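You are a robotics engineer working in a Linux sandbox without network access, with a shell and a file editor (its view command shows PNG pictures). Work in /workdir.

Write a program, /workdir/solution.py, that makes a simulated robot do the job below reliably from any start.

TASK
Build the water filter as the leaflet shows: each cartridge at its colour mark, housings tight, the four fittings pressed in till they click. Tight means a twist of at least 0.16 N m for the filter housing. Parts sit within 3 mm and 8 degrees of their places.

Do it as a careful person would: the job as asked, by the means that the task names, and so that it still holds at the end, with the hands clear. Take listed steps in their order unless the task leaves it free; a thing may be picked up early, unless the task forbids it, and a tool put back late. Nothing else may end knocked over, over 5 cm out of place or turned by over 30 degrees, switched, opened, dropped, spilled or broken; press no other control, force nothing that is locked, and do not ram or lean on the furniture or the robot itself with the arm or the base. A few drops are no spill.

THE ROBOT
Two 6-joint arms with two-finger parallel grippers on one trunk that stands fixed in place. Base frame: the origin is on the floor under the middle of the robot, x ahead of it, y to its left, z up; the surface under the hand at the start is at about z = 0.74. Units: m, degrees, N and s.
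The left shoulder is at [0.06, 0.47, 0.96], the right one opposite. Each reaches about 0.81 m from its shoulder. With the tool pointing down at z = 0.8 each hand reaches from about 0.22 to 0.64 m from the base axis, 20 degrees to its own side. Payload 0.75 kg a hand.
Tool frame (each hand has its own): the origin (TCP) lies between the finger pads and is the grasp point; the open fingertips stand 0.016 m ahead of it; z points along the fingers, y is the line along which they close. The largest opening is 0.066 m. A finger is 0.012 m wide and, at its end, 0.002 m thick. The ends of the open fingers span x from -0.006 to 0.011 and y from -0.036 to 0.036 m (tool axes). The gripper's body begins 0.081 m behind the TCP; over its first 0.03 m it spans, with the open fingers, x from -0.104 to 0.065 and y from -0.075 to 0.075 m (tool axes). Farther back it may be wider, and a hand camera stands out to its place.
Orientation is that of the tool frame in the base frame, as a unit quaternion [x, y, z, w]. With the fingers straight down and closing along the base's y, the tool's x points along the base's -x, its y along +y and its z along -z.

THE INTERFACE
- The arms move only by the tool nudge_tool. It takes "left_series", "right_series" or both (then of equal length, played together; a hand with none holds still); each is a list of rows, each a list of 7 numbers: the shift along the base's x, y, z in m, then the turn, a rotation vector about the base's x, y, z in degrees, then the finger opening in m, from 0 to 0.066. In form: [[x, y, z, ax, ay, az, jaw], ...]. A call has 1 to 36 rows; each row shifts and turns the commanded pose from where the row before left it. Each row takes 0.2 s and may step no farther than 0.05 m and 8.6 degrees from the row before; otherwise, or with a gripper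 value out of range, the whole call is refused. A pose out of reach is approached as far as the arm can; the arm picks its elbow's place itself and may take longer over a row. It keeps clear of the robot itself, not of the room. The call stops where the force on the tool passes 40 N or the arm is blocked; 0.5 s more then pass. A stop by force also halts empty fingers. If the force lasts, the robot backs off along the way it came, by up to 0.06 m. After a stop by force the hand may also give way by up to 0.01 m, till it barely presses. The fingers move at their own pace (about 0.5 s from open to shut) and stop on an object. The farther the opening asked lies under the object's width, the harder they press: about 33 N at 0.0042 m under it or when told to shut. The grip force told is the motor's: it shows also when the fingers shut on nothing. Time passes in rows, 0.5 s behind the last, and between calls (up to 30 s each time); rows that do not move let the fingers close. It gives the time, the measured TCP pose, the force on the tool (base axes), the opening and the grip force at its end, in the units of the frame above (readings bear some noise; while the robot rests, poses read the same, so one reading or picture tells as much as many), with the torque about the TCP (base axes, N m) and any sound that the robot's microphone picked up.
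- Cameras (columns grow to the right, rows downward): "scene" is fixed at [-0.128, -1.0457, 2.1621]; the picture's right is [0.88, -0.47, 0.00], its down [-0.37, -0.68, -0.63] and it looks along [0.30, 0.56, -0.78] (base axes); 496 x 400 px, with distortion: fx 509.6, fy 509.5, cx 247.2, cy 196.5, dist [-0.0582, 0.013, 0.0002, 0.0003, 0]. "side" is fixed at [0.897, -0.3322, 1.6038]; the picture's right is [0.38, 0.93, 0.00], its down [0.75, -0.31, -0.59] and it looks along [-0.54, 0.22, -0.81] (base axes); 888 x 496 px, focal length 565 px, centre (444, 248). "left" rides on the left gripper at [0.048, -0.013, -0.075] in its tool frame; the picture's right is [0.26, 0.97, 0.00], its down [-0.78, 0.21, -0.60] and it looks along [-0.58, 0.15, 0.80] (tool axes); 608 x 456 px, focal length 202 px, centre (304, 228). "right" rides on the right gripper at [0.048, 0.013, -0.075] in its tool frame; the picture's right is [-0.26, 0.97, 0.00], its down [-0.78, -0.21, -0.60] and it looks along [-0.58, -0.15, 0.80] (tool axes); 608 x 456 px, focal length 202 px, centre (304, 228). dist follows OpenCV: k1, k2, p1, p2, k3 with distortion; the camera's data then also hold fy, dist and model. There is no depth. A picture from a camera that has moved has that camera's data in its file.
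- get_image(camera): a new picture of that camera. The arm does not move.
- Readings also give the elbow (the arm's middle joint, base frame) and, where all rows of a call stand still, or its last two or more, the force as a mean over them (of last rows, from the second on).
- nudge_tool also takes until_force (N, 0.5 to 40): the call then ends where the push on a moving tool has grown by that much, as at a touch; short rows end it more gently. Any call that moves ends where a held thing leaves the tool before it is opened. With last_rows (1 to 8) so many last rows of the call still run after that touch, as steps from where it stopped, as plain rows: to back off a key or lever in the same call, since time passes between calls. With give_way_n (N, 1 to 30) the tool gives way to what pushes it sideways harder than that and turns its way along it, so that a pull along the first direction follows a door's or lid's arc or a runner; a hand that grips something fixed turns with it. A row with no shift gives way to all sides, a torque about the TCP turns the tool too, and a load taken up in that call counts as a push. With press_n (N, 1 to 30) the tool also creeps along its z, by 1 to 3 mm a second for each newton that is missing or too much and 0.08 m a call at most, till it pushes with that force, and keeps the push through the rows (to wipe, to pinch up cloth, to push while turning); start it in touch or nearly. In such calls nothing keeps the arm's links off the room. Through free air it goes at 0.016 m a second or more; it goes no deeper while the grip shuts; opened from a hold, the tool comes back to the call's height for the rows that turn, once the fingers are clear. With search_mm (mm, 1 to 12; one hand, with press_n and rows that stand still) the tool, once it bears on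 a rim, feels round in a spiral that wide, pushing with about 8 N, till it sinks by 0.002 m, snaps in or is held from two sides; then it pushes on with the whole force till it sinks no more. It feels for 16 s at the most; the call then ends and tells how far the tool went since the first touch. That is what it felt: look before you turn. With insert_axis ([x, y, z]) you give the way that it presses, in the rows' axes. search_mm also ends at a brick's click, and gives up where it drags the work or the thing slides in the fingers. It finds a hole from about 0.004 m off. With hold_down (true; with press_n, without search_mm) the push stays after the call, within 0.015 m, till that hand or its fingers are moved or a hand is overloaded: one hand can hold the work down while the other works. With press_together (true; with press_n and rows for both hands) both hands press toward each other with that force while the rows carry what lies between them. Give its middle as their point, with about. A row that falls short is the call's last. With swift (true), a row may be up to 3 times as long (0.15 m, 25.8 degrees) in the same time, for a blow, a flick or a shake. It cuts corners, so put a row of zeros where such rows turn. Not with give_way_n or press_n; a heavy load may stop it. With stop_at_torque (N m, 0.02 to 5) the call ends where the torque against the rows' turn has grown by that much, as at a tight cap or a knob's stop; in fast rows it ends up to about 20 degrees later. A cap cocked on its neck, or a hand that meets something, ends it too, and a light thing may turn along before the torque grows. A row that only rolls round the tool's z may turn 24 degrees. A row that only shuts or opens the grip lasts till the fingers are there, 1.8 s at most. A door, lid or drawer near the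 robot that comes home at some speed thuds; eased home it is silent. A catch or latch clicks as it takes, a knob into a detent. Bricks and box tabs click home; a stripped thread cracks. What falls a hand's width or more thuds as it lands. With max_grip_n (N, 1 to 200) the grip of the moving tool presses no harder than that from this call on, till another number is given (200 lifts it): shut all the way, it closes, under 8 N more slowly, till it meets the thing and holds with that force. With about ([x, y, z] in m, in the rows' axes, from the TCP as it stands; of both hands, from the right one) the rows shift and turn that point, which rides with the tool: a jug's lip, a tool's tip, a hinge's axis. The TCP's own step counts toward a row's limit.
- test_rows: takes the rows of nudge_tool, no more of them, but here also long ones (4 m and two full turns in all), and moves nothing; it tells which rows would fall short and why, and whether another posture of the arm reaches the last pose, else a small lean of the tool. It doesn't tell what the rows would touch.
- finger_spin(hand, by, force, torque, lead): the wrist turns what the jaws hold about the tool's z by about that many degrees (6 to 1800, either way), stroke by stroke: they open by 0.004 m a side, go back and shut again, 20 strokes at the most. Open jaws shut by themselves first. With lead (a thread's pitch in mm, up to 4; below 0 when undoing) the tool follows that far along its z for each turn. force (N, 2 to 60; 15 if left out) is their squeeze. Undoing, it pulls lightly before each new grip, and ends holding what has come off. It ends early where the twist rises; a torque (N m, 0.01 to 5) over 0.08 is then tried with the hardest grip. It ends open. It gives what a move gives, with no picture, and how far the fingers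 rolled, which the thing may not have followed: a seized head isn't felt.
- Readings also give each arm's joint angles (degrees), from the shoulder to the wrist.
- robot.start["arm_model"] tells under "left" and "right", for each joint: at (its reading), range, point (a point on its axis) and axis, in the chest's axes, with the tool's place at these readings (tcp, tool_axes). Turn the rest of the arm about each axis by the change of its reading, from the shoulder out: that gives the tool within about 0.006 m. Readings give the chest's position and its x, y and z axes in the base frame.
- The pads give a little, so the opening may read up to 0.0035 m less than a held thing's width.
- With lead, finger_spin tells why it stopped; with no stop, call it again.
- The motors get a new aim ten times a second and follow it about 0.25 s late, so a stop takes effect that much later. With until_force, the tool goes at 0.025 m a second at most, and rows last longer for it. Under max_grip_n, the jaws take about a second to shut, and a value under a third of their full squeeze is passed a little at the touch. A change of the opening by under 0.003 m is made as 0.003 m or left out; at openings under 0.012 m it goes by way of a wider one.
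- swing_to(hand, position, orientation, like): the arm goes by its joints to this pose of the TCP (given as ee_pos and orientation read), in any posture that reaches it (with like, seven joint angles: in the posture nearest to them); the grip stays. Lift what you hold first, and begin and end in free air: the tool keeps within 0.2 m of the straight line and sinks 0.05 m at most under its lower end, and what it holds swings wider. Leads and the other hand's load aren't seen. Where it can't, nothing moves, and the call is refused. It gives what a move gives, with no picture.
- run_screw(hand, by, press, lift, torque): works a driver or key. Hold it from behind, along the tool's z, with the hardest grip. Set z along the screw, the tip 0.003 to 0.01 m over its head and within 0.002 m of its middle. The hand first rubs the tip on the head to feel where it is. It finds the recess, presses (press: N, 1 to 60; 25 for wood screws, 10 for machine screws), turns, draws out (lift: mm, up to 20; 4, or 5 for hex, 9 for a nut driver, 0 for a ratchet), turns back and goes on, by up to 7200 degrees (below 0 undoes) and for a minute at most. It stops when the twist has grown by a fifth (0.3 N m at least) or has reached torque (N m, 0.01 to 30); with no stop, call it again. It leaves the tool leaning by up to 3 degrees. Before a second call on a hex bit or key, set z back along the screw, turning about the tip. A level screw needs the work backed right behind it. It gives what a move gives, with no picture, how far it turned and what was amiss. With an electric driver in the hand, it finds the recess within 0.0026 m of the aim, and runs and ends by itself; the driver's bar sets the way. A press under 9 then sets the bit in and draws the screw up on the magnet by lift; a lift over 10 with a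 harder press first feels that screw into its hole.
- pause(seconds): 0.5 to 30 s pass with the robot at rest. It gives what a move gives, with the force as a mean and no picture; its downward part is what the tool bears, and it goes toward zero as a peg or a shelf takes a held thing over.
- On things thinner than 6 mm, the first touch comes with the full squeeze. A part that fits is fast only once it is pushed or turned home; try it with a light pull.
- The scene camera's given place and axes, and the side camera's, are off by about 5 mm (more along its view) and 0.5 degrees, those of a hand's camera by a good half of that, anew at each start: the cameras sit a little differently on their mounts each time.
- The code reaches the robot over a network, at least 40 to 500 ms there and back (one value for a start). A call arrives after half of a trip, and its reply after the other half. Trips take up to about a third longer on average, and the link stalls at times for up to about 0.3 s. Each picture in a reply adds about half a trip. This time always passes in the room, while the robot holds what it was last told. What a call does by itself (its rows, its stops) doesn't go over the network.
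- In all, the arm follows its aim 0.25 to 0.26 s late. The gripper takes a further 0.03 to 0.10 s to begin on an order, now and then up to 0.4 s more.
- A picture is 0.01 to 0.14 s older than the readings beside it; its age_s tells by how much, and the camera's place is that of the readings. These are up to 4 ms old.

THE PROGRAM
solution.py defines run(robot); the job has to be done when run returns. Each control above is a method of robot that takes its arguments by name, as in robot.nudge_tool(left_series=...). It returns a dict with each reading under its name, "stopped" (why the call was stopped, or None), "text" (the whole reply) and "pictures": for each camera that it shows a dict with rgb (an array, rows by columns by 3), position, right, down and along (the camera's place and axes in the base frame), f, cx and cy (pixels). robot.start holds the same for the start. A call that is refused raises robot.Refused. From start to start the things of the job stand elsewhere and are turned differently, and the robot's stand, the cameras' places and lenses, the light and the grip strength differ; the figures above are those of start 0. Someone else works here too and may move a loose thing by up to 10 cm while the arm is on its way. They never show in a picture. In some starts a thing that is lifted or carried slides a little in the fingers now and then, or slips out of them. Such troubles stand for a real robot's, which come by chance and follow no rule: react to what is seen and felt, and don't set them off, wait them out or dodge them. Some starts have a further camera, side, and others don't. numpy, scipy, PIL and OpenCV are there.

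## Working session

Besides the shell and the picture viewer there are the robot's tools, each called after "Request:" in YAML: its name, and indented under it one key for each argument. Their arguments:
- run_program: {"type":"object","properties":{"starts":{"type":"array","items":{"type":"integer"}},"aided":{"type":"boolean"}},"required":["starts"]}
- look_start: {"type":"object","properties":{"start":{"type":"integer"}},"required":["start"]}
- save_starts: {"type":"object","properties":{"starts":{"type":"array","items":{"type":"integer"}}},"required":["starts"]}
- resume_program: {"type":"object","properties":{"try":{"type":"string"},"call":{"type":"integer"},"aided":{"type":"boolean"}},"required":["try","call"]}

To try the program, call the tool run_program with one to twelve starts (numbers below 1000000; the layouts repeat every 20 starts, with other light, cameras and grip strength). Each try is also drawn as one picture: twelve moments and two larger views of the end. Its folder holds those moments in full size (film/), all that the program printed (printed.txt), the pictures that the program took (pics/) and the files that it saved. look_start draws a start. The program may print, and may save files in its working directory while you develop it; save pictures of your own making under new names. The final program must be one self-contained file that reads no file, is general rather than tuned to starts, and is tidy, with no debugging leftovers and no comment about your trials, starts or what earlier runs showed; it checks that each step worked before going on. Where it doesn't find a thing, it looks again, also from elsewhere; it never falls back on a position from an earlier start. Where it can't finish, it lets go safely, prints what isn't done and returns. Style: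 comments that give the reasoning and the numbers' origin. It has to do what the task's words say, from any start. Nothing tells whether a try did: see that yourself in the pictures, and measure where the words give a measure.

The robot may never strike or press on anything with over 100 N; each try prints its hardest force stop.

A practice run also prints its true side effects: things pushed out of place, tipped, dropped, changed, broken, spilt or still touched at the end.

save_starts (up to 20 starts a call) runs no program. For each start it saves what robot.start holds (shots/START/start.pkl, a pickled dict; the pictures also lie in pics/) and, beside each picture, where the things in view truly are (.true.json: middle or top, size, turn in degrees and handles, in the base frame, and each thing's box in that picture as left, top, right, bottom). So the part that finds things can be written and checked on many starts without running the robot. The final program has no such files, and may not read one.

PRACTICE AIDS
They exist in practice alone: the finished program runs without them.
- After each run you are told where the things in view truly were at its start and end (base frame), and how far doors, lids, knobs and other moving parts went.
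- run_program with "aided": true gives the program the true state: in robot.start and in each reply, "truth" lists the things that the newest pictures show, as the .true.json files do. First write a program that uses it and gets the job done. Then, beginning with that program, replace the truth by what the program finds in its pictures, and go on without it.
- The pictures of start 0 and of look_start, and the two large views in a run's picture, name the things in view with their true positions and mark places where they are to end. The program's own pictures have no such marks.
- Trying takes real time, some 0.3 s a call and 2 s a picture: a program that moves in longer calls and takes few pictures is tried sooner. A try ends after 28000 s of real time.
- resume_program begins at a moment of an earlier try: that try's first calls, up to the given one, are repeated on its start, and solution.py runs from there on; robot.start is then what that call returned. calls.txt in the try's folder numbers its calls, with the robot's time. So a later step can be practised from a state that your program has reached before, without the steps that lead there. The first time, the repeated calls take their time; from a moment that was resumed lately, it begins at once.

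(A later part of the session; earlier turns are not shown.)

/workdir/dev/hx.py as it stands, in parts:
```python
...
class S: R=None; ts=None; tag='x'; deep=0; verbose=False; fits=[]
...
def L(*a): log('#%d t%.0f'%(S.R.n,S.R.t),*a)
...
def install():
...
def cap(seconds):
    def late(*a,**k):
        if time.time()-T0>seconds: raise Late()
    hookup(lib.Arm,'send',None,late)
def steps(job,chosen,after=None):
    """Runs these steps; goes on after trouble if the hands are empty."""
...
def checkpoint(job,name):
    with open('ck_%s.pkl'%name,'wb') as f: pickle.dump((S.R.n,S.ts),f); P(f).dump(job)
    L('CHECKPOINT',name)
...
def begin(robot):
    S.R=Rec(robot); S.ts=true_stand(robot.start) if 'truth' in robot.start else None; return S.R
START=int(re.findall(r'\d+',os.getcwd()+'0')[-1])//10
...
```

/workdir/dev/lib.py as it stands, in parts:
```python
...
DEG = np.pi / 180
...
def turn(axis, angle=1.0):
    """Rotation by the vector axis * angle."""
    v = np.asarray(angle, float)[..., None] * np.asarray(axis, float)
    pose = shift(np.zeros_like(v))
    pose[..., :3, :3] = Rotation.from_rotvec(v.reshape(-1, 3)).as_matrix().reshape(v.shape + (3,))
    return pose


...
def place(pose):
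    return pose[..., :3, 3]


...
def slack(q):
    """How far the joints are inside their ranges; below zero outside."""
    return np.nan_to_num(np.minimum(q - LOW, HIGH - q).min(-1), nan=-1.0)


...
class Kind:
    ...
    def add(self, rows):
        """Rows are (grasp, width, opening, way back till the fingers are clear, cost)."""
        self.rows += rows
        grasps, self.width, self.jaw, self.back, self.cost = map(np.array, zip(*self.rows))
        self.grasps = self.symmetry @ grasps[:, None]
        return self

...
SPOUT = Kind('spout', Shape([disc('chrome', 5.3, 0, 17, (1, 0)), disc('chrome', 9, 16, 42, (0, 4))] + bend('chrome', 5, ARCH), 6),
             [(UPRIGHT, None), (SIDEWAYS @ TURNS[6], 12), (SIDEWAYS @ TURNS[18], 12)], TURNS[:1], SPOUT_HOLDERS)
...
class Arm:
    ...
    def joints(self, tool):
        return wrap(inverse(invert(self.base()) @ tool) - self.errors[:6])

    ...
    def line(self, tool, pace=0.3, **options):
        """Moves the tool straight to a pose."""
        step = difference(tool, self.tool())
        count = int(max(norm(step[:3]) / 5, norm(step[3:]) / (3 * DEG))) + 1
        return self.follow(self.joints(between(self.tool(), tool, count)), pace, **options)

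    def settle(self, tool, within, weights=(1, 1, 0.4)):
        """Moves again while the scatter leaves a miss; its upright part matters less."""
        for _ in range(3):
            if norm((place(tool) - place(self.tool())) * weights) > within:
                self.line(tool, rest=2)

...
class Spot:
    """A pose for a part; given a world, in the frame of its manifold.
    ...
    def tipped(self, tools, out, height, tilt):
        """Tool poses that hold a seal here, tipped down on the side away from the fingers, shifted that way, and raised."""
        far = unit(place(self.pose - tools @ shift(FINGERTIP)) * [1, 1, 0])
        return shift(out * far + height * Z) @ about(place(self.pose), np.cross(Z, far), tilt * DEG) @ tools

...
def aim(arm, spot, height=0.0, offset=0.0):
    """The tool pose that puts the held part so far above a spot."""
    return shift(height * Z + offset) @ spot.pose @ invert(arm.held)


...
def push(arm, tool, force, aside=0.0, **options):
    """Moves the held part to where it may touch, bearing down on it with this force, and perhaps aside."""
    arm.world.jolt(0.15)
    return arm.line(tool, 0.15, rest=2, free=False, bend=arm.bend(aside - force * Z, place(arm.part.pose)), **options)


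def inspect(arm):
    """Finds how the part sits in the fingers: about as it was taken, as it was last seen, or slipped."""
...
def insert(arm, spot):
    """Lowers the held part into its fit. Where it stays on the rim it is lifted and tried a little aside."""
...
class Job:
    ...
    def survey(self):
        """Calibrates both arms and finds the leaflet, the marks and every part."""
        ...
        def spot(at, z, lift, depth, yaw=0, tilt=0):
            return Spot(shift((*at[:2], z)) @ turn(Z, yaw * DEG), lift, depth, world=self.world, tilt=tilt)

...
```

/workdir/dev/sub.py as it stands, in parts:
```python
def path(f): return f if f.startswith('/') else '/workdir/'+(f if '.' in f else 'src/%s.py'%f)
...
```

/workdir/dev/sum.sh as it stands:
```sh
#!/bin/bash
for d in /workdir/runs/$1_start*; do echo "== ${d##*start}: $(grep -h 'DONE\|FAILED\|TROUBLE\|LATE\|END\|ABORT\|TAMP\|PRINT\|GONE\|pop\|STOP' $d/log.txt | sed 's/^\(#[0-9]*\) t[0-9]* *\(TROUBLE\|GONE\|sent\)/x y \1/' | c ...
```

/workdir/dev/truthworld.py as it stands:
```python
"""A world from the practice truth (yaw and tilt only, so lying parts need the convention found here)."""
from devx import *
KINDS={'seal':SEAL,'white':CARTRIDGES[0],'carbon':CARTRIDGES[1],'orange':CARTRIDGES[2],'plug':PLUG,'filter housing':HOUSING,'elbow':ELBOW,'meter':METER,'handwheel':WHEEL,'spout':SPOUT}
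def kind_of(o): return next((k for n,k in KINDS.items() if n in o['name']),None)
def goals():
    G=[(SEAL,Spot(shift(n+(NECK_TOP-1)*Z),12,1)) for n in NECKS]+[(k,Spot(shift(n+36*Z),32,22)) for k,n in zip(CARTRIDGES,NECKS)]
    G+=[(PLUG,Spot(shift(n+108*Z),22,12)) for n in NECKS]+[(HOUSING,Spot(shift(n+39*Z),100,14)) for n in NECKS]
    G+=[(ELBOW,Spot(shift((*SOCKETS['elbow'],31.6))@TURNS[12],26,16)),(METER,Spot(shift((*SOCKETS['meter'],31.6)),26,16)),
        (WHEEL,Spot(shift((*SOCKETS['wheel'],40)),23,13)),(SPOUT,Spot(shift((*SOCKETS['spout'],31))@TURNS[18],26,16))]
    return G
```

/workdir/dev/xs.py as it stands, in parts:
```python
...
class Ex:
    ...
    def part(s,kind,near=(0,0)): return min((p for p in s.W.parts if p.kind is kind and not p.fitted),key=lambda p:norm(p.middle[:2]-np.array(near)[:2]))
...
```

```bash
cd /workdir; cat > solution.py <<'EOF'
import sys;sys.path.insert(0,'/workdir/dev')
from hx import *
import hx
true_hook=lib.hook; spoilt=set()
def bad_hook(arm,spot):
    if S.tag in spoilt or S.tag=='sea1': return true_hook(arm,spot)
    spoilt.add(S.tag); L('  SPOIL')
    def at(out,height,tilt): return spot.tipped(aim(arm,spot),out,height,tilt)
    tilt=next((t for t in (18,15) if slack(arm.joints(at(4,15,t)))>-3*DEG),spot.tilt)
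    arm.line(at(4,15,tilt),rest=2); lib.inspect(arm); arm.settle(at(4,15,tilt),1)
    lib.push(arm,at(4,0.135*tilt,tilt),0)
    pull=1.5*place(at(0,0,0)-at(1,0,0))
    lib.push(arm,at(0,-1.5,tilt),2.5,pull)
lib.hook=bad_hook
true_install=lib.Job.install
def bad_install(j,part,goal,skill):
    if part.kind is SPOUT: goal=Spot(goal.local@turn(Z,(9 if START%2 else -9)*DEG),goal.lift,goal.depth,world=goal.world)
    return true_install(j,part,goal,skill)
lib.Job.install=bad_install
def run(robot):
    install(); cap(1650); S.tag='survey'
    try:
        job=lib.Job(begin(robot)); job.survey(); checkpoint(job,'0')
    except hx.Late: return
    steps(job,[14,12,13] if START<105 else [0,1,2,12] if START==117 else [0,1,2])
EOF
cat dev/devx.py
```

```text
"""Practice helpers."""
import re,sys,pickle,time,json,glob
sys.path.insert(0,'/workdir/dev')
import lib
from lib import *
np.set_printoptions(precision=2,suppress=True,linewidth=220)
class Rec:
    def __init__(s,robot,n=0):
        s._r=robot; s.start=robot.start; s.Refused=robot.Refused; s.f=open('rec.pkl','wb'); s.n=n; s.truth={}; s.t=0; s._d('start',{},robot.start)
    def _d(s,n,kw,r):
        r2=dict(r); r2['pictures']={k:{a:b for a,b in v.items() if a!='rgb'} for k,v in r.get('pictures',{}).items()}
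        s.t=r.get('time',s.t); s.last=r
        pickle.dump((n,kw,r2,s.n),s.f); s.f.flush()
    def __getattr__(s,n):
        if n.startswith('_'): raise AttributeError(n)
        def call(**kw):
            r=getattr(s._r,n)(**kw); s.n+=1; s._d(n,kw,r); return r
        return call
    def __reduce__(s): return (int,(s.n,))
LOG=None
def log(*a):
    global LOG
    if LOG is None: LOG=open('log.txt','w')
    print(*a,file=LOG,flush=True)
def things(r):
    t=r['truth']; return t['things'] if isinstance(t,dict) else t
def true_stand(r):
    S={tuple(o['centre']) for o in things(r) if o['name']=='housing seal'}; assert len(S)==3
    c=np.mean(list(S),0)*1000; return shift([-c[0],-c[1],-751])
def ori(az,tilt,roll=0,p=(0,0,0)):
    return shift(p)@turn(Z,az*DEG)@turn(Y,(180-tilt)*DEG)@turn(Z,roll*DEG)
def jmove(a,T,**kw):
    q=a.joints(T); assert np.isfinite(q).all(),'reach'
    return a.follow(np.linspace(a.q,q,30)[1:],**kw)
def bearing(a,p): d=np.array(p)-place(a.base()); return np.arctan2(d[1],d[0])/DEG
def st(a,T=None):
    r=a.reply;h=a.name;s='#%d t%.0f %s '%(a.robot.n,r['time'],h[0])
    if T is not None: d=difference(a.tool(),T); s+='err %s %s '%(d[:3].round(1),(d[3:]/DEG).round(1))
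    else: s+='at %s '%place(a.tool()).round(1)
    s+='lag%s F%s Tz%.2f w%.1f g%.0f'%(((inverse(a.aim)-a.aim_for(a.q,0))/DEG).round(1),a.force.round(0),r[h+'_wrist_torque'][2],a.width,r[h+'_finger_force'])
    s=re.sub(r' +',' ',s).replace('[ ','[').replace(' ]',']').replace('. ',' ').replace('.]',']')
    known=('stops so far','time','stopped','text','truth','pictures','chest')
    ex={k:v for k,v in r.items() if not k.startswith(('left_','right_')+known) and 'joints allow' not in k}
    return s+(' STOP '+r['stopped'] if r['stopped'] else '')+(' '+str(ex) if ex else '')
def save(R,name,obj): pickle.dump((R.n,obj),open('ck_%s.pkl'%name,'wb')); log('CHECKPOINT',name,R.n)
def tr(R,stand,*names):
    return [(o['name'],carry(stand,np.array(o['centre'])*1000).round(1).tolist(),o['tilt'],o['yaw']) for o in things(R.last) if any(n in o['name'] for n in names)]
def park(a): a.follow(np.linspace(a.q,PARK,30)[1:])
def truths(R,stand): return [dict(o,p=carry(stand,np.array(o['centre'])*1000)) for o in things(R.last)] if 'truth' in R.last else []
def keep(R,v,name,stand):
    pickle.dump((name,v.pose,v.tool,(v.image*255+.5).astype(np.uint8),truths(R,stand),v.fingers),open('v_%03d_%s.pkl'%(R.n,name),'wb'))
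def loadview(f):
    name,pose,tool,rgb,T,*more=pickle.load(open(f,'rb')); v=View(dict(rgb=rgb,f=202.5,cx=304,cy=228),pose); v.tool=tool; v.things=T; v.name=name; v.rgb=rgb
    c,r=hand_balls(tool,66); v.fingers=more[0] if more else (c[:2*len(FINGER)],r[:2*len(FINGER)])
    return v
def boot(robot):
    R=Rec(robot); stand,share=find_board([View(p,camera_pose(p)) for c,p in robot.start['pictures'].items() if c in ('scene','side')])
    W=World(stand); A={h:Arm(R,h,W) for h in SIDES}; ts=true_stand(robot.start); V=[]
    for h,a in A.items(): v=a.look(); f=a.sight_fingers(v); log(h,'share %.2f fing %.2f'%(v.share,f)); park(a)
    for h,a in A.items():
        s=SIDES[h]
        for p,az,tilt,roll in SURVEY:
            for back in range(0,200,20):
                T=shift(-back*unit((np.array(p)*[1,s,1]-place(a.base()))*[1,1,0]))@hand_pose(a,np.array(p)*[1,s,1],az*s,tilt,roll*s)
                if slack(a.joints(T))>0: break
            else: log('skip',p); continue
            jmove(a,T); v=a.look(); f=a.sight_fingers(v); log(st(a,T),back,'share %.2f fing %.2f'%(v.share,f)); keep(R,v,'survey'+h[0],ts); V.append(v)
        park(a)
    return R,ts,W,A,V
def resume(robot,f):
    n,(W,A,*more)=pickle.load(open('/workdir/runs/'+f,'rb')); R=Rec(robot,n)
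    for a in A.values():
        a.robot=R
        if a.aim.shape==(6,):
            a.lead=np.r_[np.zeros(6), PLAY]; a.lead_spread=np.diag(np.r_[[0.03 * DEG] * 6, 0.2 * PLAY] ** 2); a.part=None; a.reset_aim()
    return (R,W,A,*more)
def recs(run):
    f=open('/workdir/runs/%s/rec.pkl'%run,'rb');o=[]
    while True:
        try:o.append(pickle.load(f))
        except EOFError: return o
def readq(r,h):
    P=shift(1000*np.array(r[h+'_ee_pos']));P[:3,:3]=Rotation.from_quat(r[h+'_orientation']).as_matrix()
    return inverse(invert(shift([60,470*SIDES[h],960]))@P)
```

Request:
run_program:
  starts: [100,101,102,104,105,107,109,110,111,115,117,118]
  aided: true

```text
start 100: the program ran to its end; ended at 381 s after 150 calls; force stops 0; side effects: none; picture: runs/034_start100/film.png
truly, at the start (base frame, m): housing seal middle [0.321, -0.002, 0.765], turned -90.0 degrees; white sediment cartridge middle [0.425, 0.189, 0.793], turned 14.0 degrees; blue end plug middle [0.3, 0.262, 0.763], turned -130.0 degrees; housing seal middle [0.321, -0.09, 0.765], turned -90.0 degrees; black carbon cartridge middle [0.409, 0.321, 0.793], turned 151.0 degrees; blue end plug middle [0.364, 0.055, 0.763], turned -105.0 degrees; housing seal middle [0.321, -0.178, 0.765], turned -90.0 degrees; orange scale cartridge middle [0.431, 0.128, 0.793], turned -18.0 degrees; blue end plug middle [0.387, 0.249, 0.763], turned 130.0 degrees; filter housing middle [0.504, 0.13, 0.779], turned -89.0 degrees; filter housing middle [0.539, 0.252, 0.779], turned -1.0 degrees; filter housing middle [0.469, -0.311, 0.779], turned 57.0 degrees; chrome spout middle [0.511, -0.43, 0.822], turned -90.0 degrees; black handwheel middle [0.386, -0.117, 0.761], turned -110.0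 degrees; inlet elbow middle [0.326, -0.454, 0.759], turned 94.0 degrees; flow meter middle [0.367, -0.317, 0.769], turned 68.0 degrees
truly, at the end (base frame, m): housing seal middle [0.321, -0.002, 0.765], turned -90.0 degrees; white sediment cartridge middle [0.425, 0.189, 0.793], turned 14.0 degrees; blue end plug middle [0.3, 0.262, 0.763], turned -130.0 degrees; housing seal middle [0.321, -0.09, 0.765], turned -90.0 degrees; black carbon cartridge middle [0.409, 0.321, 0.793], turned 151.0 degrees; blue end plug middle [0.364, 0.055, 0.763], turned -105.0 degrees; housing seal middle [0.321, -0.178, 0.765], turned -90.0 degrees; orange scale cartridge middle [0.431, 0.128, 0.793], turned -18.0 degrees; blue end plug middle [0.387, 0.249, 0.763], turned 130.0 degrees; filter housing middle [0.504, 0.131, 0.779], turned -89.0 degrees; filter housing middle [0.539, 0.252, 0.779], turned -1.0 degrees; filter housing middle [0.469, -0.311, 0.779], turned 57.0 degrees; chrome spout middle [0.519, -0.252, 0.856], turned -100.0 degrees; black handwheel middle [0.386, -0.117, 0.761], turned -110.0 degrees; inlet elbow middle [0.442, -0.018, 0.804], turned -88.0 degrees; flow meter middle [0.45, -0.106, 0.801], turned -90.0 degrees

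start 101: the program ran to its end; ended at 459 s after 168 calls; force stops 0; side effects: none; picture: runs/034_start101/film.png
truly, at the start (base frame, m): housing seal middle [0.321, 0.198, 0.765], turned -90.0 degrees; white sediment cartridge middle [0.408, 0.399, 0.793], turned -90.0 degrees; blue end plug middle [0.328, 0.259, 0.763], turned -14.0 degrees; housing seal middle [0.321, 0.11, 0.765], turned -90.0 degrees; black carbon cartridge middle [0.408, 0.473, 0.793], turned -90.0 degrees; blue end plug middle [0.628, 0.369, 0.752], turned 168.0 degrees; housing seal middle [0.321, 0.022, 0.765], turned -90.0 degrees; orange scale cartridge middle [0.392, 0.289, 0.793], turned 79.0 degrees; blue end plug middle [0.452, 0.308, 0.763], turned -161.0 degrees; filter housing middle [0.511, 0.335, 0.8], turned -90.0 degrees; filter housing middle [0.556, 0.437, 0.777], turned -98.0 degrees; filter housing middle [0.627, -0.297, 0.768], turned 124.0 degrees; chrome spout middle [0.511, -0.23, 0.822], turned -90.0 degrees; black handwheel middle [0.399, 0.024, 0.761], turned -86.0 degrees; inlet elbow middle [0.349, -0.156, 0.759], turned 124.0 degrees; flow meter middle [0.564, -0.094, 0.769], turned -60.0 degrees
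truly, at the end (base frame, m): housing seal middle [0.321, 0.198, 0.765], turned -90.0 degrees; white sediment cartridge middle [0.408, 0.399, 0.793], turned -90.0 degrees; blue end plug middle [0.328, 0.259, 0.763], turned -14.0 degrees; housing seal middle [0.321, 0.11, 0.765], turned -90.0 degrees; black carbon cartridge middle [0.408, 0.473, 0.793], turned -90.0 degrees; blue end plug middle [0.628, 0.369, 0.752], turned 168.0 degrees; housing seal middle [0.321, 0.022, 0.765], turned -90.0 degrees; orange scale cartridge middle [0.392, 0.289, 0.793], turned 79.0 degrees; blue end plug middle [0.452, 0.308, 0.763], turned -161.0 degrees; filter housing middle [0.511, 0.335, 0.8], turned -90.0 degrees; filter housing middle [0.556, 0.437, 0.777], turned -98.0 degrees; filter housing middle [0.627, -0.297, 0.768], turned 124.0 degrees; chrome spout middle [0.529, -0.052, 0.856], turned -81.0 degrees; black handwheel middle [0.399, 0.024, 0.761], turned -86.0 degrees; inlet elbow middle [0.442, 0.182, 0.804], turned -90.0 degrees; flow meter middle [0.45, 0.094, 0.801], turned -89.0 degrees

start 102: the program ran to its end; ended at 429 s after 166 calls; force stops 0; side effects: none; picture: runs/034_start102/film.png
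truly, at the start (base frame, m): housing seal middle [0.321, 0.148, 0.765], turned -90.0 degrees; white sediment cartridge middle [0.44, 0.374, 0.793], turned -171.0 degrees; blue end plug middle [0.363, 0.207, 0.763], turned 105.0 degrees; housing seal middle [0.321, 0.06, 0.765], turned -90.0 degrees; black carbon cartridge middle [0.41, 0.538, 0.758], turned 0.0 degrees; blue end plug middle [0.636, 0.415, 0.752], turned -7.0 degrees; housing seal middle [0.321, -0.028, 0.765], turned -90.0 degrees; orange scale cartridge middle [0.408, 0.275, 0.793], turned -90.0 degrees; blue end plug middle [0.308, 0.346, 0.762], turned 22.0 degrees; filter housing middle [0.511, 0.285, 0.8], turned -90.0 degrees; filter housing middle [0.511, 0.385, 0.8], turned -90.0 degrees; filter housing middle [0.535, -0.163, 0.779], turned 48.0 degrees; chrome spout middle [0.511, -0.28, 0.822], turned -90.0 degrees; black handwheel middle [0.425, -0.249, 0.761], turned -24.0 degrees; inlet elbow middle [0.38, -0.034, 0.759], turned -171.0 degrees; flow meter middle [0.363, -0.088, 0.769], turned -8.0 degrees
truly, at the end (base frame, m): housing seal middle [0.321, 0.148, 0.765], turned -90.0 degrees; white sediment cartridge middle [0.44, 0.374, 0.793], turned -171.0 degrees; blue end plug middle [0.363, 0.207, 0.763], turned 105.0 degrees; housing seal middle [0.321, 0.06, 0.765], turned -90.0 degrees; black carbon cartridge middle [0.41, 0.538, 0.758], turned 0.0 degrees; blue end plug middle [0.636, 0.415, 0.752], turned -7.0 degrees; housing seal middle [0.321, -0.028, 0.765], turned -90.0 degrees; orange scale cartridge middle [0.408, 0.275, 0.793], turned -90.0 degrees; blue end plug middle [0.308, 0.346, 0.762], turned 22.0 degrees; filter housing middle [0.511, 0.285, 0.8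], turned -90.0 degrees; filter housing middle [0.511, 0.385, 0.8], turned -90.0 degrees; filter housing middle [0.535, -0.163, 0.779], turned 48.0 degrees; chrome spout middle [0.519, -0.103, 0.856], turned -99.0 degrees; black handwheel middle [0.425, -0.249, 0.761], turned -24.0 degrees; inlet elbow middle [0.442, 0.132, 0.804], turned -90.0 degrees; flow meter middle [0.45, 0.044, 0.801], turned -91.0 degrees

start 104: the program ran to its end; ended at 520 s after 226 calls; force stops 0; side effects: filter elbow is still touched; picture: runs/034_start104/film.png
truly, at the start (base frame, m): housing seal middle [0.321, 0.148, 0.765], turned -90.0 degrees; white sediment cartridge middle [0.408, 0.349, 0.793], turned -90.0 degrees; blue end plug middle [0.289, 0.311, 0.763], turned -5.0 degrees; housing seal middle [0.321, 0.06, 0.765], turned -90.0 degrees; black carbon cartridge middle [0.381, 0.459, 0.793], turned 53.0 degrees; blue end plug middle [0.373, 0.399, 0.763], turned 21.0 degrees; housing seal middle [0.321, -0.028, 0.765], turned -90.0 degrees; orange scale cartridge middle [0.387, 0.29, 0.793], turned 155.0 degrees; blue end plug middle [0.447, 0.409, 0.763], turned -148.0 degrees; filter housing middle [0.493, 0.323, 0.779], turned 61.0 degrees; filter housing middle [0.564, 0.367, 0.777], turned -89.0 degrees; filter housing middle [0.455, -0.237, 0.778], turned -53.0 degrees; chrome spout middle [0.511, -0.28, 0.822], turned -90.0 degrees; black handwheel middle [0.397, 0.087, 0.761], turned 124.0 degrees; inlet elbow middle [0.446, -0.155, 0.759], turned 72.0 degrees; flow meter middle [0.366, -0.321, 0.769], turned -142.0 degrees
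truly, at the end (base frame, m): housing seal middle [0.321, 0.148, 0.765], turned -90.0 degrees; white sediment cartridge middle [0.408, 0.349, 0.793], turned -90.0 degrees; blue end plug middle [0.289, 0.311, 0.763], turned -5.0 degrees; housing seal middle [0.321, 0.06, 0.765], turned -90.0 degrees; black carbon cartridge middle [0.381, 0.459, 0.793], turned 53.0 degrees; blue end plug middle [0.373, 0.399, 0.763], turned 21.0 degrees; housing seal middle [0.321, -0.028, 0.765], turned -90.0 degrees; orange scale cartridge middle [0.387, 0.29, 0.793], turned 155.0 degrees; blue end plug middle [0.447, 0.409, 0.763], turned -147.0 degrees; filter housing middle [0.493, 0.323, 0.779], turned 61.0 degrees; filter housing middle [0.564, 0.367, 0.777], turned -89.0 degrees; filter housing middle [0.455, -0.238, 0.778], turned -53.0 degrees; chrome spout middle [0.519, -0.103, 0.856], turned -99.0 degrees; black handwheel middle [0.397, 0.087, 0.761], turned 124.0 degrees; inlet elbow middle [0.441, 0.131, 0.805], turned -89.0 degrees; flow meter middle [0.366, -0.321, 0.769], turned -142.0 degrees

start 105: the program ran to its end; ended at 361 s after 138 calls; force stops 0; side effects: none; picture: runs/034_start105/film.png
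truly, at the start (base frame, m): housing seal middle [0.321, 0.098, 0.765], turned -90.0 degrees; white sediment cartridge middle [0.376, 0.313, 0.793], turned 51.0 degrees; blue end plug middle [0.444, 0.231, 0.763], turned 15.0 degrees; housing seal middle [0.321, 0.01, 0.765], turned -90.0 degrees; black carbon cartridge middle [0.424, 0.411, 0.793], turned -153.0 degrees; blue end plug middle [0.308, 0.247, 0.763], turned -36.0 degrees; housing seal middle [0.321, -0.078, 0.765], turned -90.0 degrees; orange scale cartridge middle [0.381, 0.182, 0.793], turned 178.0 degrees; blue end plug middle [0.333, 0.176, 0.763], turned -105.0 degrees; filter housing middle [0.511, 0.235, 0.8], turned -90.0 degrees; filter housing middle [0.505, 0.321, 0.779], turned 30.0 degrees; filter housing middle [0.558, -0.207, 0.777], turned 50.0 degrees; chrome spout middle [0.511, -0.33, 0.822], turned -90.0 degrees; black handwheel middle [0.466, -0.192, 0.761], turned 129.0 degrees; inlet elbow middle [0.466, -0.273, 0.759], turned -89.0 degrees; flow meter middle [0.368, -0.179, 0.769], turned 7.0 degrees
truly, at the end (base frame, m): housing seal middle [0.51, 0.038, 0.787], turned 101.0 degrees; white sediment cartridge middle [0.376, 0.313, 0.793], turned 51.0 degrees; blue end plug middle [0.444, 0.231, 0.763], turned 15.0 degrees; housing seal middle [0.51, -0.049, 0.787], turned -134.0 degrees; black carbon cartridge middle [0.424, 0.411, 0.793], turned -153.0 degrees; blue end plug middle [0.308, 0.247, 0.763], turned -36.0 degrees; housing seal middle [0.51, 0.126, 0.787], turned -66.0 degrees; orange scale cartridge middle [0.381, 0.182, 0.793], turned 178.0 degrees; blue end plug middle [0.333, 0.176, 0.763], turned -105.0 degrees; filter housing middle [0.511, 0.235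, 0.8], turned -90.0 degrees; filter housing middle [0.505, 0.321, 0.779], turned 30.0 degrees; filter housing middle [0.558, -0.207, 0.777], turned 50.0 degrees; chrome spout middle [0.511, -0.33, 0.822], turned -90.0 degrees; black handwheel middle [0.466, -0.192, 0.761], turned 129.0 degrees; inlet elbow middle [0.466, -0.273, 0.759], turned -88.0 degrees; flow meter middle [0.368, -0.179, 0.769], turned 7.0 degrees

start 107: the program ran to its end; ended at 350 s after 132 calls; force stops 0; side effects: none; picture: runs/034_start107/film.png
truly, at the start (base frame, m): housing seal middle [0.321, 0.198, 0.765], turned -90.0 degrees; white sediment cartridge middle [0.408, 0.399, 0.793], turned -90.0 degrees; blue end plug middle [0.583, 0.327, 0.752], turned 172.0 degrees; housing seal middle [0.321, 0.11, 0.765], turned -90.0 degrees; black carbon cartridge middle [0.304, 0.468, 0.793], turned 36.0 degrees; blue end plug middle [0.348, 0.391, 0.763], turned -52.0 degrees; housing seal middle [0.321, 0.022, 0.765], turned -90.0 degrees; orange scale cartridge middle [0.408, 0.325, 0.793], turned -90.0 degrees; blue end plug middle [0.645, 0.385, 0.752], turned -83.0 degrees; filter housing middle [0.511, 0.335, 0.8], turned -90.0 degrees; filter housing middle [0.511, 0.435, 0.8], turned -90.0 degrees; filter housing middle [0.472, -0.124, 0.779], turned 38.0 degrees; chrome spout middle [0.511, -0.23, 0.822], turned -90.0 degrees; black handwheel middle [0.348, -0.269, 0.761], turned 15.0 degrees; inlet elbow middle [0.546, -0.193, 0.759], turned 1.0 degrees; flow meter middle [0.374, -0.215, 0.769], turned 96.0 degrees
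truly, at the end (base frame, m): housing seal middle [0.51, 0.138, 0.787], turned -151.0 degrees; white sediment cartridge middle [0.408, 0.399, 0.793], turned -90.0 degrees; blue end plug middle [0.583, 0.327, 0.752], turned 172.0 degrees; housing seal middle [0.51, 0.225, 0.787], turned -139.0 degrees; black carbon cartridge middle [0.304, 0.468, 0.793], turned 36.0 degrees; blue end plug middle [0.348, 0.391, 0.763], turned -52.0 degrees; housing seal middle [0.51, 0.051, 0.787], turned 32.0 degrees; orange scale cartridge middle [0.408, 0.325, 0.793], turned -90.0 degrees; blue end plug middle [0.645, 0.385, 0.752], turned -83.0 degrees; filter housing middle [0.511, 0.335, 0.8], turned -90.0 degrees; filter housing middle [0.511, 0.435, 0.8], turned -90.0 degrees; filter housing middle [0.472, -0.124, 0.779], turned 38.0 degrees; chrome spout middle [0.511, -0.23, 0.822], turned -90.0 degrees; black handwheel middle [0.348, -0.269, 0.761], turned 15.0 degrees; inlet elbow middle [0.546, -0.193, 0.759], turned 1.0 degrees; flow meter middle [0.374, -0.215, 0.769], turned 96.0 degrees

start 109: the program ran to its end; ended at 330 s after 116 calls; force stops 0; side effects: none; picture: runs/034_start109/film.png
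truly, at the start (base frame, m): housing seal middle [0.421, 0.148, 0.765], turned -90.0 degrees; white sediment cartridge middle [0.508, 0.349, 0.793], turned -90.0 degrees; blue end plug middle [0.641, 0.349, 0.763], turned -93.0 degrees; housing seal middle [0.421, 0.06, 0.765], turned -90.0 degrees; black carbon cartridge middle [0.488, 0.457, 0.793], turned 22.0 degrees; blue end plug middle [0.419, 0.34, 0.763], turned 66.0 degrees; housing seal middle [0.421, -0.028, 0.765], turned -90.0 degrees; orange scale cartridge middle [0.527, 0.294, 0.793], turned 105.0 degrees; blue end plug middle [0.394, 0.392, 0.763], turned -20.0 degrees; filter housing middle [0.611, 0.285, 0.8], turned -90.0 degrees; filter housing middle [0.579, 0.421, 0.779], turned 76.0 degrees; filter housing middle [0.562, -0.257, 0.779], turned 0.0 degrees; chrome spout middle [0.611, -0.28, 0.822], turned -90.0 degrees; black handwheel middle [0.664, -0.186, 0.761], turned -142.0 degrees; inlet elbow middle [0.5, 0.148, 0.759], turned -67.0 degrees; flow meter middle [0.58, -0.188, 0.769], turned 80.0 degrees
truly, at the end (base frame, m): housing seal middle [0.61, 0.089, 0.787], turned -114.0 degrees; white sediment cartridge middle [0.508, 0.349, 0.793], turned -90.0 degrees; blue end plug middle [0.641, 0.349, 0.763], turned -93.0 degrees; housing seal middle [0.61, 0.175, 0.787], turned -92.0 degrees; black carbon cartridge middle [0.488, 0.457, 0.793], turned 22.0 degrees; blue end plug middle [0.419, 0.34, 0.763], turned 66.0 degrees; housing seal middle [0.61, 0.001, 0.787], turned -112.0 degrees; orange scale cartridge middle [0.527, 0.294, 0.793], turned 105.0 degrees; blue end plug middle [0.394, 0.392, 0.763], turned -20.0 degrees; filter housing middle [0.611, 0.285, 0.8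], turned -90.0 degrees; filter housing middle [0.579, 0.421, 0.779], turned 76.0 degrees; filter housing middle [0.562, -0.257, 0.779], turned 0.0 degrees; chrome spout middle [0.611, -0.28, 0.822], turned -90.0 degrees; black handwheel middle [0.664, -0.186, 0.761], turned -142.0 degrees; inlet elbow middle [0.5, 0.148, 0.759], turned -67.0 degrees; flow meter middle [0.58, -0.188, 0.769], turned 80.0 degrees

start 110: the program ran to its end; ended at 365 s after 117 calls; force stops 0; side effects: none; picture: runs/034_start110/film.png
truly, at the start (base frame, m): housing seal middle [0.321, -0.002, 0.765], turned -90.0 degrees; white sediment cartridge middle [0.383, 0.202, 0.793], turned 91.0 degrees; blue end plug middle [0.357, 0.138, 0.763], turned -34.0 degrees; housing seal middle [0.321, -0.09, 0.765], turned -90.0 degrees; black carbon cartridge middle [0.362, 0.308, 0.793], turned 149.0 degrees; blue end plug middle [0.309, 0.189, 0.763], turned -157.0 degrees; housing seal middle [0.321, -0.178, 0.765], turned -90.0 degrees; orange scale cartridge middle [0.385, 0.043, 0.793], turned 178.0 degrees; blue end plug middle [0.297, 0.255, 0.763], turned -138.0 degrees; filter housing middle [0.555, 0.183, 0.778], turned 44.0 degrees; filter housing middle [0.547, 0.264, 0.778], turned 86.0 degrees; filter housing middle [0.51, -0.318, 0.779], turned -6.0 degrees; chrome spout middle [0.511, -0.43, 0.822], turned -90.0 degrees; black handwheel middle [0.343, -0.328, 0.761], turned 68.0 degrees; inlet elbow middle [0.447, -0.376, 0.759], turned 146.0 degrees; flow meter middle [0.326, -0.256, 0.769], turned 71.0 degrees
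truly, at the end (base frame, m): housing seal middle [0.509, -0.149, 0.787], turned 115.0 degrees; white sediment cartridge middle [0.383, 0.202, 0.793], turned 92.0 degrees; blue end plug middle [0.357, 0.138, 0.763], turned -34.0 degrees; housing seal middle [0.51, 0.025, 0.787], turned -144.0 degrees; black carbon cartridge middle [0.362, 0.308, 0.793], turned 149.0 degrees; blue end plug middle [0.309, 0.189, 0.763], turned -157.0 degrees; housing seal middle [0.51, -0.062, 0.787], turned -155.0 degrees; orange scale cartridge middle [0.385, 0.043, 0.793], turned 179.0 degrees; blue end plug middle [0.297, 0.255, 0.763], turned -138.0 degrees; filter housing middle [0.555, 0.183, 0.778], turned 45.0 degrees; filter housing middle [0.547, 0.264, 0.778], turned 85.0 degrees; filter housing middle [0.51, -0.318, 0.779], turned -6.0 degrees; chrome spout middle [0.511, -0.43, 0.822], turned -90.0 degrees; black handwheel middle [0.343, -0.328, 0.761], turned 68.0 degrees; inlet elbow middle [0.447, -0.376, 0.759], turned 146.0 degrees; flow meter middle [0.326, -0.256, 0.769], turned 71.0 degrees

start 111: the program ran to its end; ended at 378 s after 130 calls; force stops 0; side effects: none; picture: runs/034_start111/film.png
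truly, at the start (base frame, m): housing seal middle [0.421, 0.048, 0.765], turned -90.0 degrees; white sediment cartridge middle [0.547, 0.268, 0.793], turned 172.0 degrees; blue end plug middle [0.499, 0.075, 0.763], turned 106.0 degrees; housing seal middle [0.421, -0.04, 0.765], turned -90.0 degrees; black carbon cartridge middle [0.526, 0.368, 0.793], turned -79.0 degrees; blue end plug middle [0.504, 0.185, 0.763], turned 175.0 degrees; housing seal middle [0.421, -0.128, 0.765], turned -90.0 degrees; orange scale cartridge middle [0.443, 0.124, 0.793], turned -133.0 degrees; blue end plug middle [0.549, 0.185, 0.763], turned 90.0 degrees; filter housing middle [0.64, 0.205, 0.779], turned 31.0 degrees; filter housing middle [0.611, 0.285, 0.8], turned -90.0 degrees; filter housing middle [0.666, -0.31, 0.777], turned -144.0 degrees; chrome spout middle [0.611, -0.38, 0.822], turned -90.0 degrees; black handwheel middle [0.513, -0.305, 0.761], turned -105.0 degrees; inlet elbow middle [0.414, -0.363, 0.759], turned 90.0 degrees; flow meter middle [0.383, -0.191, 0.769], turned -129.0 degrees
truly, at the end (base frame, m): housing seal middle [0.61, 0.075, 0.787], turned -129.0 degrees; white sediment cartridge middle [0.547, 0.268, 0.793], turned 172.0 degrees; blue end plug middle [0.499, 0.075, 0.763], turned 106.0 degrees; housing seal middle [0.61, -0.098, 0.787], turned -45.0 degrees; black carbon cartridge middle [0.526, 0.368, 0.793], turned -79.0 degrees; blue end plug middle [0.504, 0.185, 0.763], turned 175.0 degrees; housing seal middle [0.61, -0.012, 0.787], turned -41.0 degrees; orange scale cartridge middle [0.443, 0.124, 0.793], turned -133.0 degrees; blue end plug middle [0.549, 0.185, 0.763], turned 90.0 degrees; filter housing middle [0.64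, 0.205, 0.779], turned 31.0 degrees; filter housing middle [0.611, 0.285, 0.8], turned -90.0 degrees; filter housing middle [0.666, -0.31, 0.777], turned -144.0 degrees; chrome spout middle [0.611, -0.38, 0.822], turned -90.0 degrees; black handwheel middle [0.513, -0.305, 0.761], turned -105.0 degrees; inlet elbow middle [0.414, -0.363, 0.759], turned 89.0 degrees; flow meter middle [0.383, -0.191, 0.769], turned -129.0 degrees

start 115: the program ran to its end; ended at 386 s after 132 calls; force stops 0; side effects: none; picture: runs/034_start115/film.png
truly, at the start (base frame, m): housing seal middle [0.371, 0.198, 0.765], turned -90.0 degrees; white sediment cartridge middle [0.428, 0.419, 0.793], turned -1.0 degrees; blue end plug middle [0.392, 0.33, 0.763], turned 9.0 degrees; housing seal middle [0.371, 0.11, 0.765], turned -90.0 degrees; black carbon cartridge middle [0.439, 0.51, 0.793], turned 51.0 degrees; blue end plug middle [0.308, 0.346, 0.753], turned -93.0 degrees; housing seal middle [0.371, 0.022, 0.765], turned -90.0 degrees; orange scale cartridge middle [0.458, 0.325, 0.793], turned -90.0 degrees; blue end plug middle [0.343, 0.414, 0.763], turned -164.0 degrees; filter housing middle [0.628, 0.354, 0.776], turned 35.0 degrees; filter housing middle [0.592, 0.453, 0.778], turned 20.0 degrees; filter housing middle [0.476, -0.132, 0.779], turned 71.0 degrees; chrome spout middle [0.561, -0.23, 0.822], turned -90.0 degrees; black handwheel middle [0.434, -0.214, 0.761], turned 162.0 degrees; inlet elbow middle [0.509, -0.251, 0.759], turned -177.0 degrees; flow meter middle [0.609, -0.218, 0.769], turned -42.0 degrees
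truly, at the end (base frame, m): housing seal middle [0.56, 0.138, 0.787], turned -130.0 degrees; white sediment cartridge middle [0.428, 0.419, 0.793], turned -1.0 degrees; blue end plug middle [0.392, 0.33, 0.763], turned 9.0 degrees; housing seal middle [0.56, 0.225, 0.787], turned -101.0 degrees; black carbon cartridge middle [0.439, 0.51, 0.793], turned 51.0 degrees; blue end plug middle [0.308, 0.346, 0.753], turned -93.0 degrees; housing seal middle [0.56, 0.052, 0.787], turned -72.0 degrees; orange scale cartridge middle [0.458, 0.325, 0.793], turned -90.0 degrees; blue end plug middle [0.343, 0.414, 0.763], turned -164.0 degrees; filter housing middle [0.628, 0.354, 0.776], turned 35.0 degrees; filter housing middle [0.592, 0.453, 0.778], turned 20.0 degrees; filter housing middle [0.476, -0.132, 0.779], turned 71.0 degrees; chrome spout middle [0.561, -0.23, 0.822], turned -90.0 degrees; black handwheel middle [0.434, -0.214, 0.761], turned 162.0 degrees; inlet elbow middle [0.509, -0.251, 0.759], turned -177.0 degrees; flow meter middle [0.609, -0.218, 0.769], turned -42.0 degrees

start 117: the program ran to its end; ended at 564 s after 170 calls; force stops 0; side effects: filter spout is still touched; picture: runs/034_start117/film.png
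truly, at the start (base frame, m): housing seal middle [0.421, 0.198, 0.765], turned -90.0 degrees; white sediment cartridge middle [0.502, 0.384, 0.793], turned 144.0 degrees; blue end plug middle [0.359, 0.361, 0.753], turned -87.0 degrees; housing seal middle [0.421, 0.11, 0.765], turned -90.0 degrees; black carbon cartridge middle [0.453, 0.592, 0.758], turned 3.0 degrees; blue end plug middle [0.387, 0.258, 0.763], turned 102.0 degrees; housing seal middle [0.421, 0.022, 0.765], turned -90.0 degrees; orange scale cartridge middle [0.475, 0.283, 0.793], turned 139.0 degrees; blue end plug middle [0.508, 0.444, 0.763], turned 114.0 degrees; filter housing middle [0.611, 0.335, 0.8], turned -90.0 degrees; filter housing middle [0.588, 0.429, 0.779], turned -40.0 degrees; filter housing middle [0.529, -0.152, 0.779], turned 43.0 degrees; chrome spout middle [0.611, -0.23, 0.822], turned -90.0 degrees; black handwheel middle [0.501, -0.262, 0.761], turned -94.0 degrees; inlet elbow middle [0.675, -0.2, 0.755], turned 18.0 degrees; flow meter middle [0.679, -0.157, 0.758], turned 84.0 degrees
truly, at the end (base frame, m): housing seal middle [0.61, 0.138, 0.787], turned -105.0 degrees; white sediment cartridge middle [0.502, 0.384, 0.793], turned 144.0 degrees; blue end plug middle [0.359, 0.361, 0.753], turned -87.0 degrees; housing seal middle [0.61, 0.225, 0.787], turned -83.0 degrees; black carbon cartridge middle [0.453, 0.592, 0.758], turned 3.0 degrees; blue end plug middle [0.387, 0.258, 0.763], turned 102.0 degrees; housing seal middle [0.609, 0.05, 0.787], turned -135.0 degrees; orange scale cartridge middle [0.475, 0.283, 0.793], turned 139.0 degrees; blue end plug middle [0.508, 0.444, 0.763], turned 114.0 degrees; filter housing middle [0.611, 0.335, 0.8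], turned -90.0 degrees; filter housing middle [0.588, 0.429, 0.779], turned -40.0 degrees; filter housing middle [0.528, -0.152, 0.779], turned 43.0 degrees; chrome spout middle [0.647, -0.042, 0.869], turned -36.0 degrees; black handwheel middle [0.5, -0.262, 0.761], turned -94.0 degrees; inlet elbow middle [0.676, -0.201, 0.756], turned 6.0 degrees; flow meter middle [0.679, -0.157, 0.758], turned 84.0 degrees

start 118: the program ran to its end; ended at 634 s after 210 calls; force stops 0; side effects: none; picture: runs/034_start118/film.png
truly, at the start (base frame, m): housing seal middle [0.421, 0.048, 0.765], turned -90.0 degrees; white sediment cartridge middle [0.508, 0.249, 0.793], turned -90.0 degrees; blue end plug middle [0.444, 0.257, 0.763], turned -35.0 degrees; housing seal middle [0.421, -0.04, 0.765], turned -90.0 degrees; black carbon cartridge middle [0.433, 0.355, 0.793], turned 164.0 degrees; blue end plug middle [0.652, 0.295, 0.763], turned -29.0 degrees; housing seal middle [0.421, -0.128, 0.765], turned -90.0 degrees; orange scale cartridge middle [0.49, 0.164, 0.793], turned 169.0 degrees; blue end plug middle [0.391, 0.215, 0.763], turned -122.0 degrees; filter housing middle [0.645, 0.182, 0.778], turned 63.0 degrees; filter housing middle [0.593, 0.289, 0.779], turned 34.0 degrees; filter housing middle [0.607, -0.269, 0.779], turned 15.0 degrees; chrome spout middle [0.611, -0.38, 0.822], turned -90.0 degrees; black handwheel middle [0.507, -0.408, 0.761], turned 33.0 degrees; inlet elbow middle [0.492, 0.051, 0.759], turned 137.0 degrees; flow meter middle [0.667, -0.342, 0.769], turned -164.0 degrees
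truly, at the end (base frame, m): housing seal middle [0.61, 0.076, 0.787], turned -86.0 degrees; white sediment cartridge middle [0.508, 0.249, 0.793], turned -90.0 degrees; blue end plug middle [0.444, 0.257, 0.763], turned -35.0 degrees; housing seal middle [0.611, -0.1, 0.802], turned -41.0 degrees; black carbon cartridge middle [0.433, 0.355, 0.793], turned 164.0 degrees; blue end plug middle [0.652, 0.295, 0.763], turned -29.0 degrees; housing seal middle [0.61, -0.012, 0.787], turned -118.0 degrees; orange scale cartridge middle [0.49, 0.164, 0.793], turned 169.0 degrees; blue end plug middle [0.391, 0.215, 0.763], turned -122.0 degrees; filter housing middle [0.645, 0.182, 0.778], turned 63.0 degrees; filter housing middle [0.593, 0.289, 0.779], turned 34.0 degrees; filter housing middle [0.607, -0.269, 0.779], turned 15.0 degrees; chrome spout middle [0.611, -0.38, 0.822], turned -90.0 degrees; black handwheel middle [0.507, -0.408, 0.761], turned 33.0 degrees; inlet elbow middle [0.492, 0.051, 0.759], turned 137.0 degrees; flow meter middle [0.667, -0.342, 0.769], turned -164.0 degrees
```

```bash
cd /workdir; dev/sum.sh 034; for s in 100 104; do echo; echo "--- $s"; sed -n '/STEP spo/,/DONE spo/p' runs/034_start$s/log.txt | sed -n '/snap/,$p' | cut -c1-150; done
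```

```text
== 100: spo14:217 elb12:42 met13:34 END cpu 61 wall 1213 
== 101: spo14:240 elb12:62 met13:63 END cpu 62 wall 1337 
== 102: spo14:253 elb12:58 met13:29 END cpu 68 wall 1329 
== 104: spo14:243 LATE END cpu 67 wall 1657 
== 105: T T sea0:131 sea1:40 T T sea2:101 END cpu 75 wall 1212 
== 107: T sea0:74 sea1:50 T sea2:81 END cpu 77 wall 1167 
== 109: T sea0:102 sea1:40 T sea2:89 END cpu 70 wall 1021 
== 110: T sea0:100 sea1:42 T T sea2:112 END cpu 72 wall 1116 
== 111: #42 meter T-B[0.6 0.3 -0.5] t0/0 y-129/-38 T sea0:141 sea1:59 T sea2:85 END cpu 80 wall 1130 
== 115: T sea0:111 T sea1:78 T sea2:87 END cpu 78 wall 1249 
== 117: T sea0:88 sea1:43 T T sea2:112 #143 no room to grasp elbow LATE END cpu 99 wall 1650 
== 118: #113 seal does not come with the hand T T sea0:270 sea1:44 LATE END cpu 136 wall 1655 

--- 100
#67 t176   sent r {'may_stop': True}  {'heard': 'snap'}
#67 t176   push 24 err [-0.7 -0.1 -0.9 0.8 0.5 -0.8] T-B[0.5 -0.6 2.4] t0/1 y-100/-100 Fz19.1 
#68 t180   let go
#77 t203    seek 4 q0.76 [198.3 -162.1 105.7] T-B[0.2 -0.4 -0.7] t0/1 y-100/-100
#83 t226   let go
#91 t246    seek 4 q0.86 [199.2 -162.2 105.7] T-B[-0.7 -0.2 -0.7] t0/0 y-100/-99
#96 t262   let go
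#104 t282    seek 4 q0.85 [199.2 -162.3 105.7] T-B[-0.8 -0.1 -0.7] t0/1 y-100/-99
#111 t300   let go
#111 t300   swivelled q0.85 T-B[-0.8 -0.7 1.0] t0/0 y-100/-99 slip [0.0 -0.2 0.2]
#111 t300 DONE spo14 in 217

--- 104
#67 t175   sent r {'may_stop': True}  {'heard': 'snap'}
#67 t175   push 24 err [0.1 1.0 -0.2 0.4 0.2 0.1] T-B[-0.5 -1.7 1.4] t0/0 y-99/-99 Fz27.4 
#68 t179   let go
#76 t199    seek 4 q0.68 [199.3 -162.6 105.7] T-B[-0.8 0.2 -0.7] t0/1 y-99/-98
#81 t215   let go
#92 t254    seek 4 q0.62 [199.1 -162.6 105.7] T-B[-0.7 0.1 -0.7] t0/1 y-99/-99
#97 t271   let go
#108 t310    seek 4 q0.65 [199.0 -162.5 105.7] T-B[-0.6 0.0 -0.7] t0/1 y-99/-99
#113 t327   let go
#113 t327   swivelled q0.65 T-B[-0.6 -1.7 1.0] t0/0 y-99/-99 slip [0.5 -0.2 -0.0]
#113 t327 DONE spo14 in 243
```

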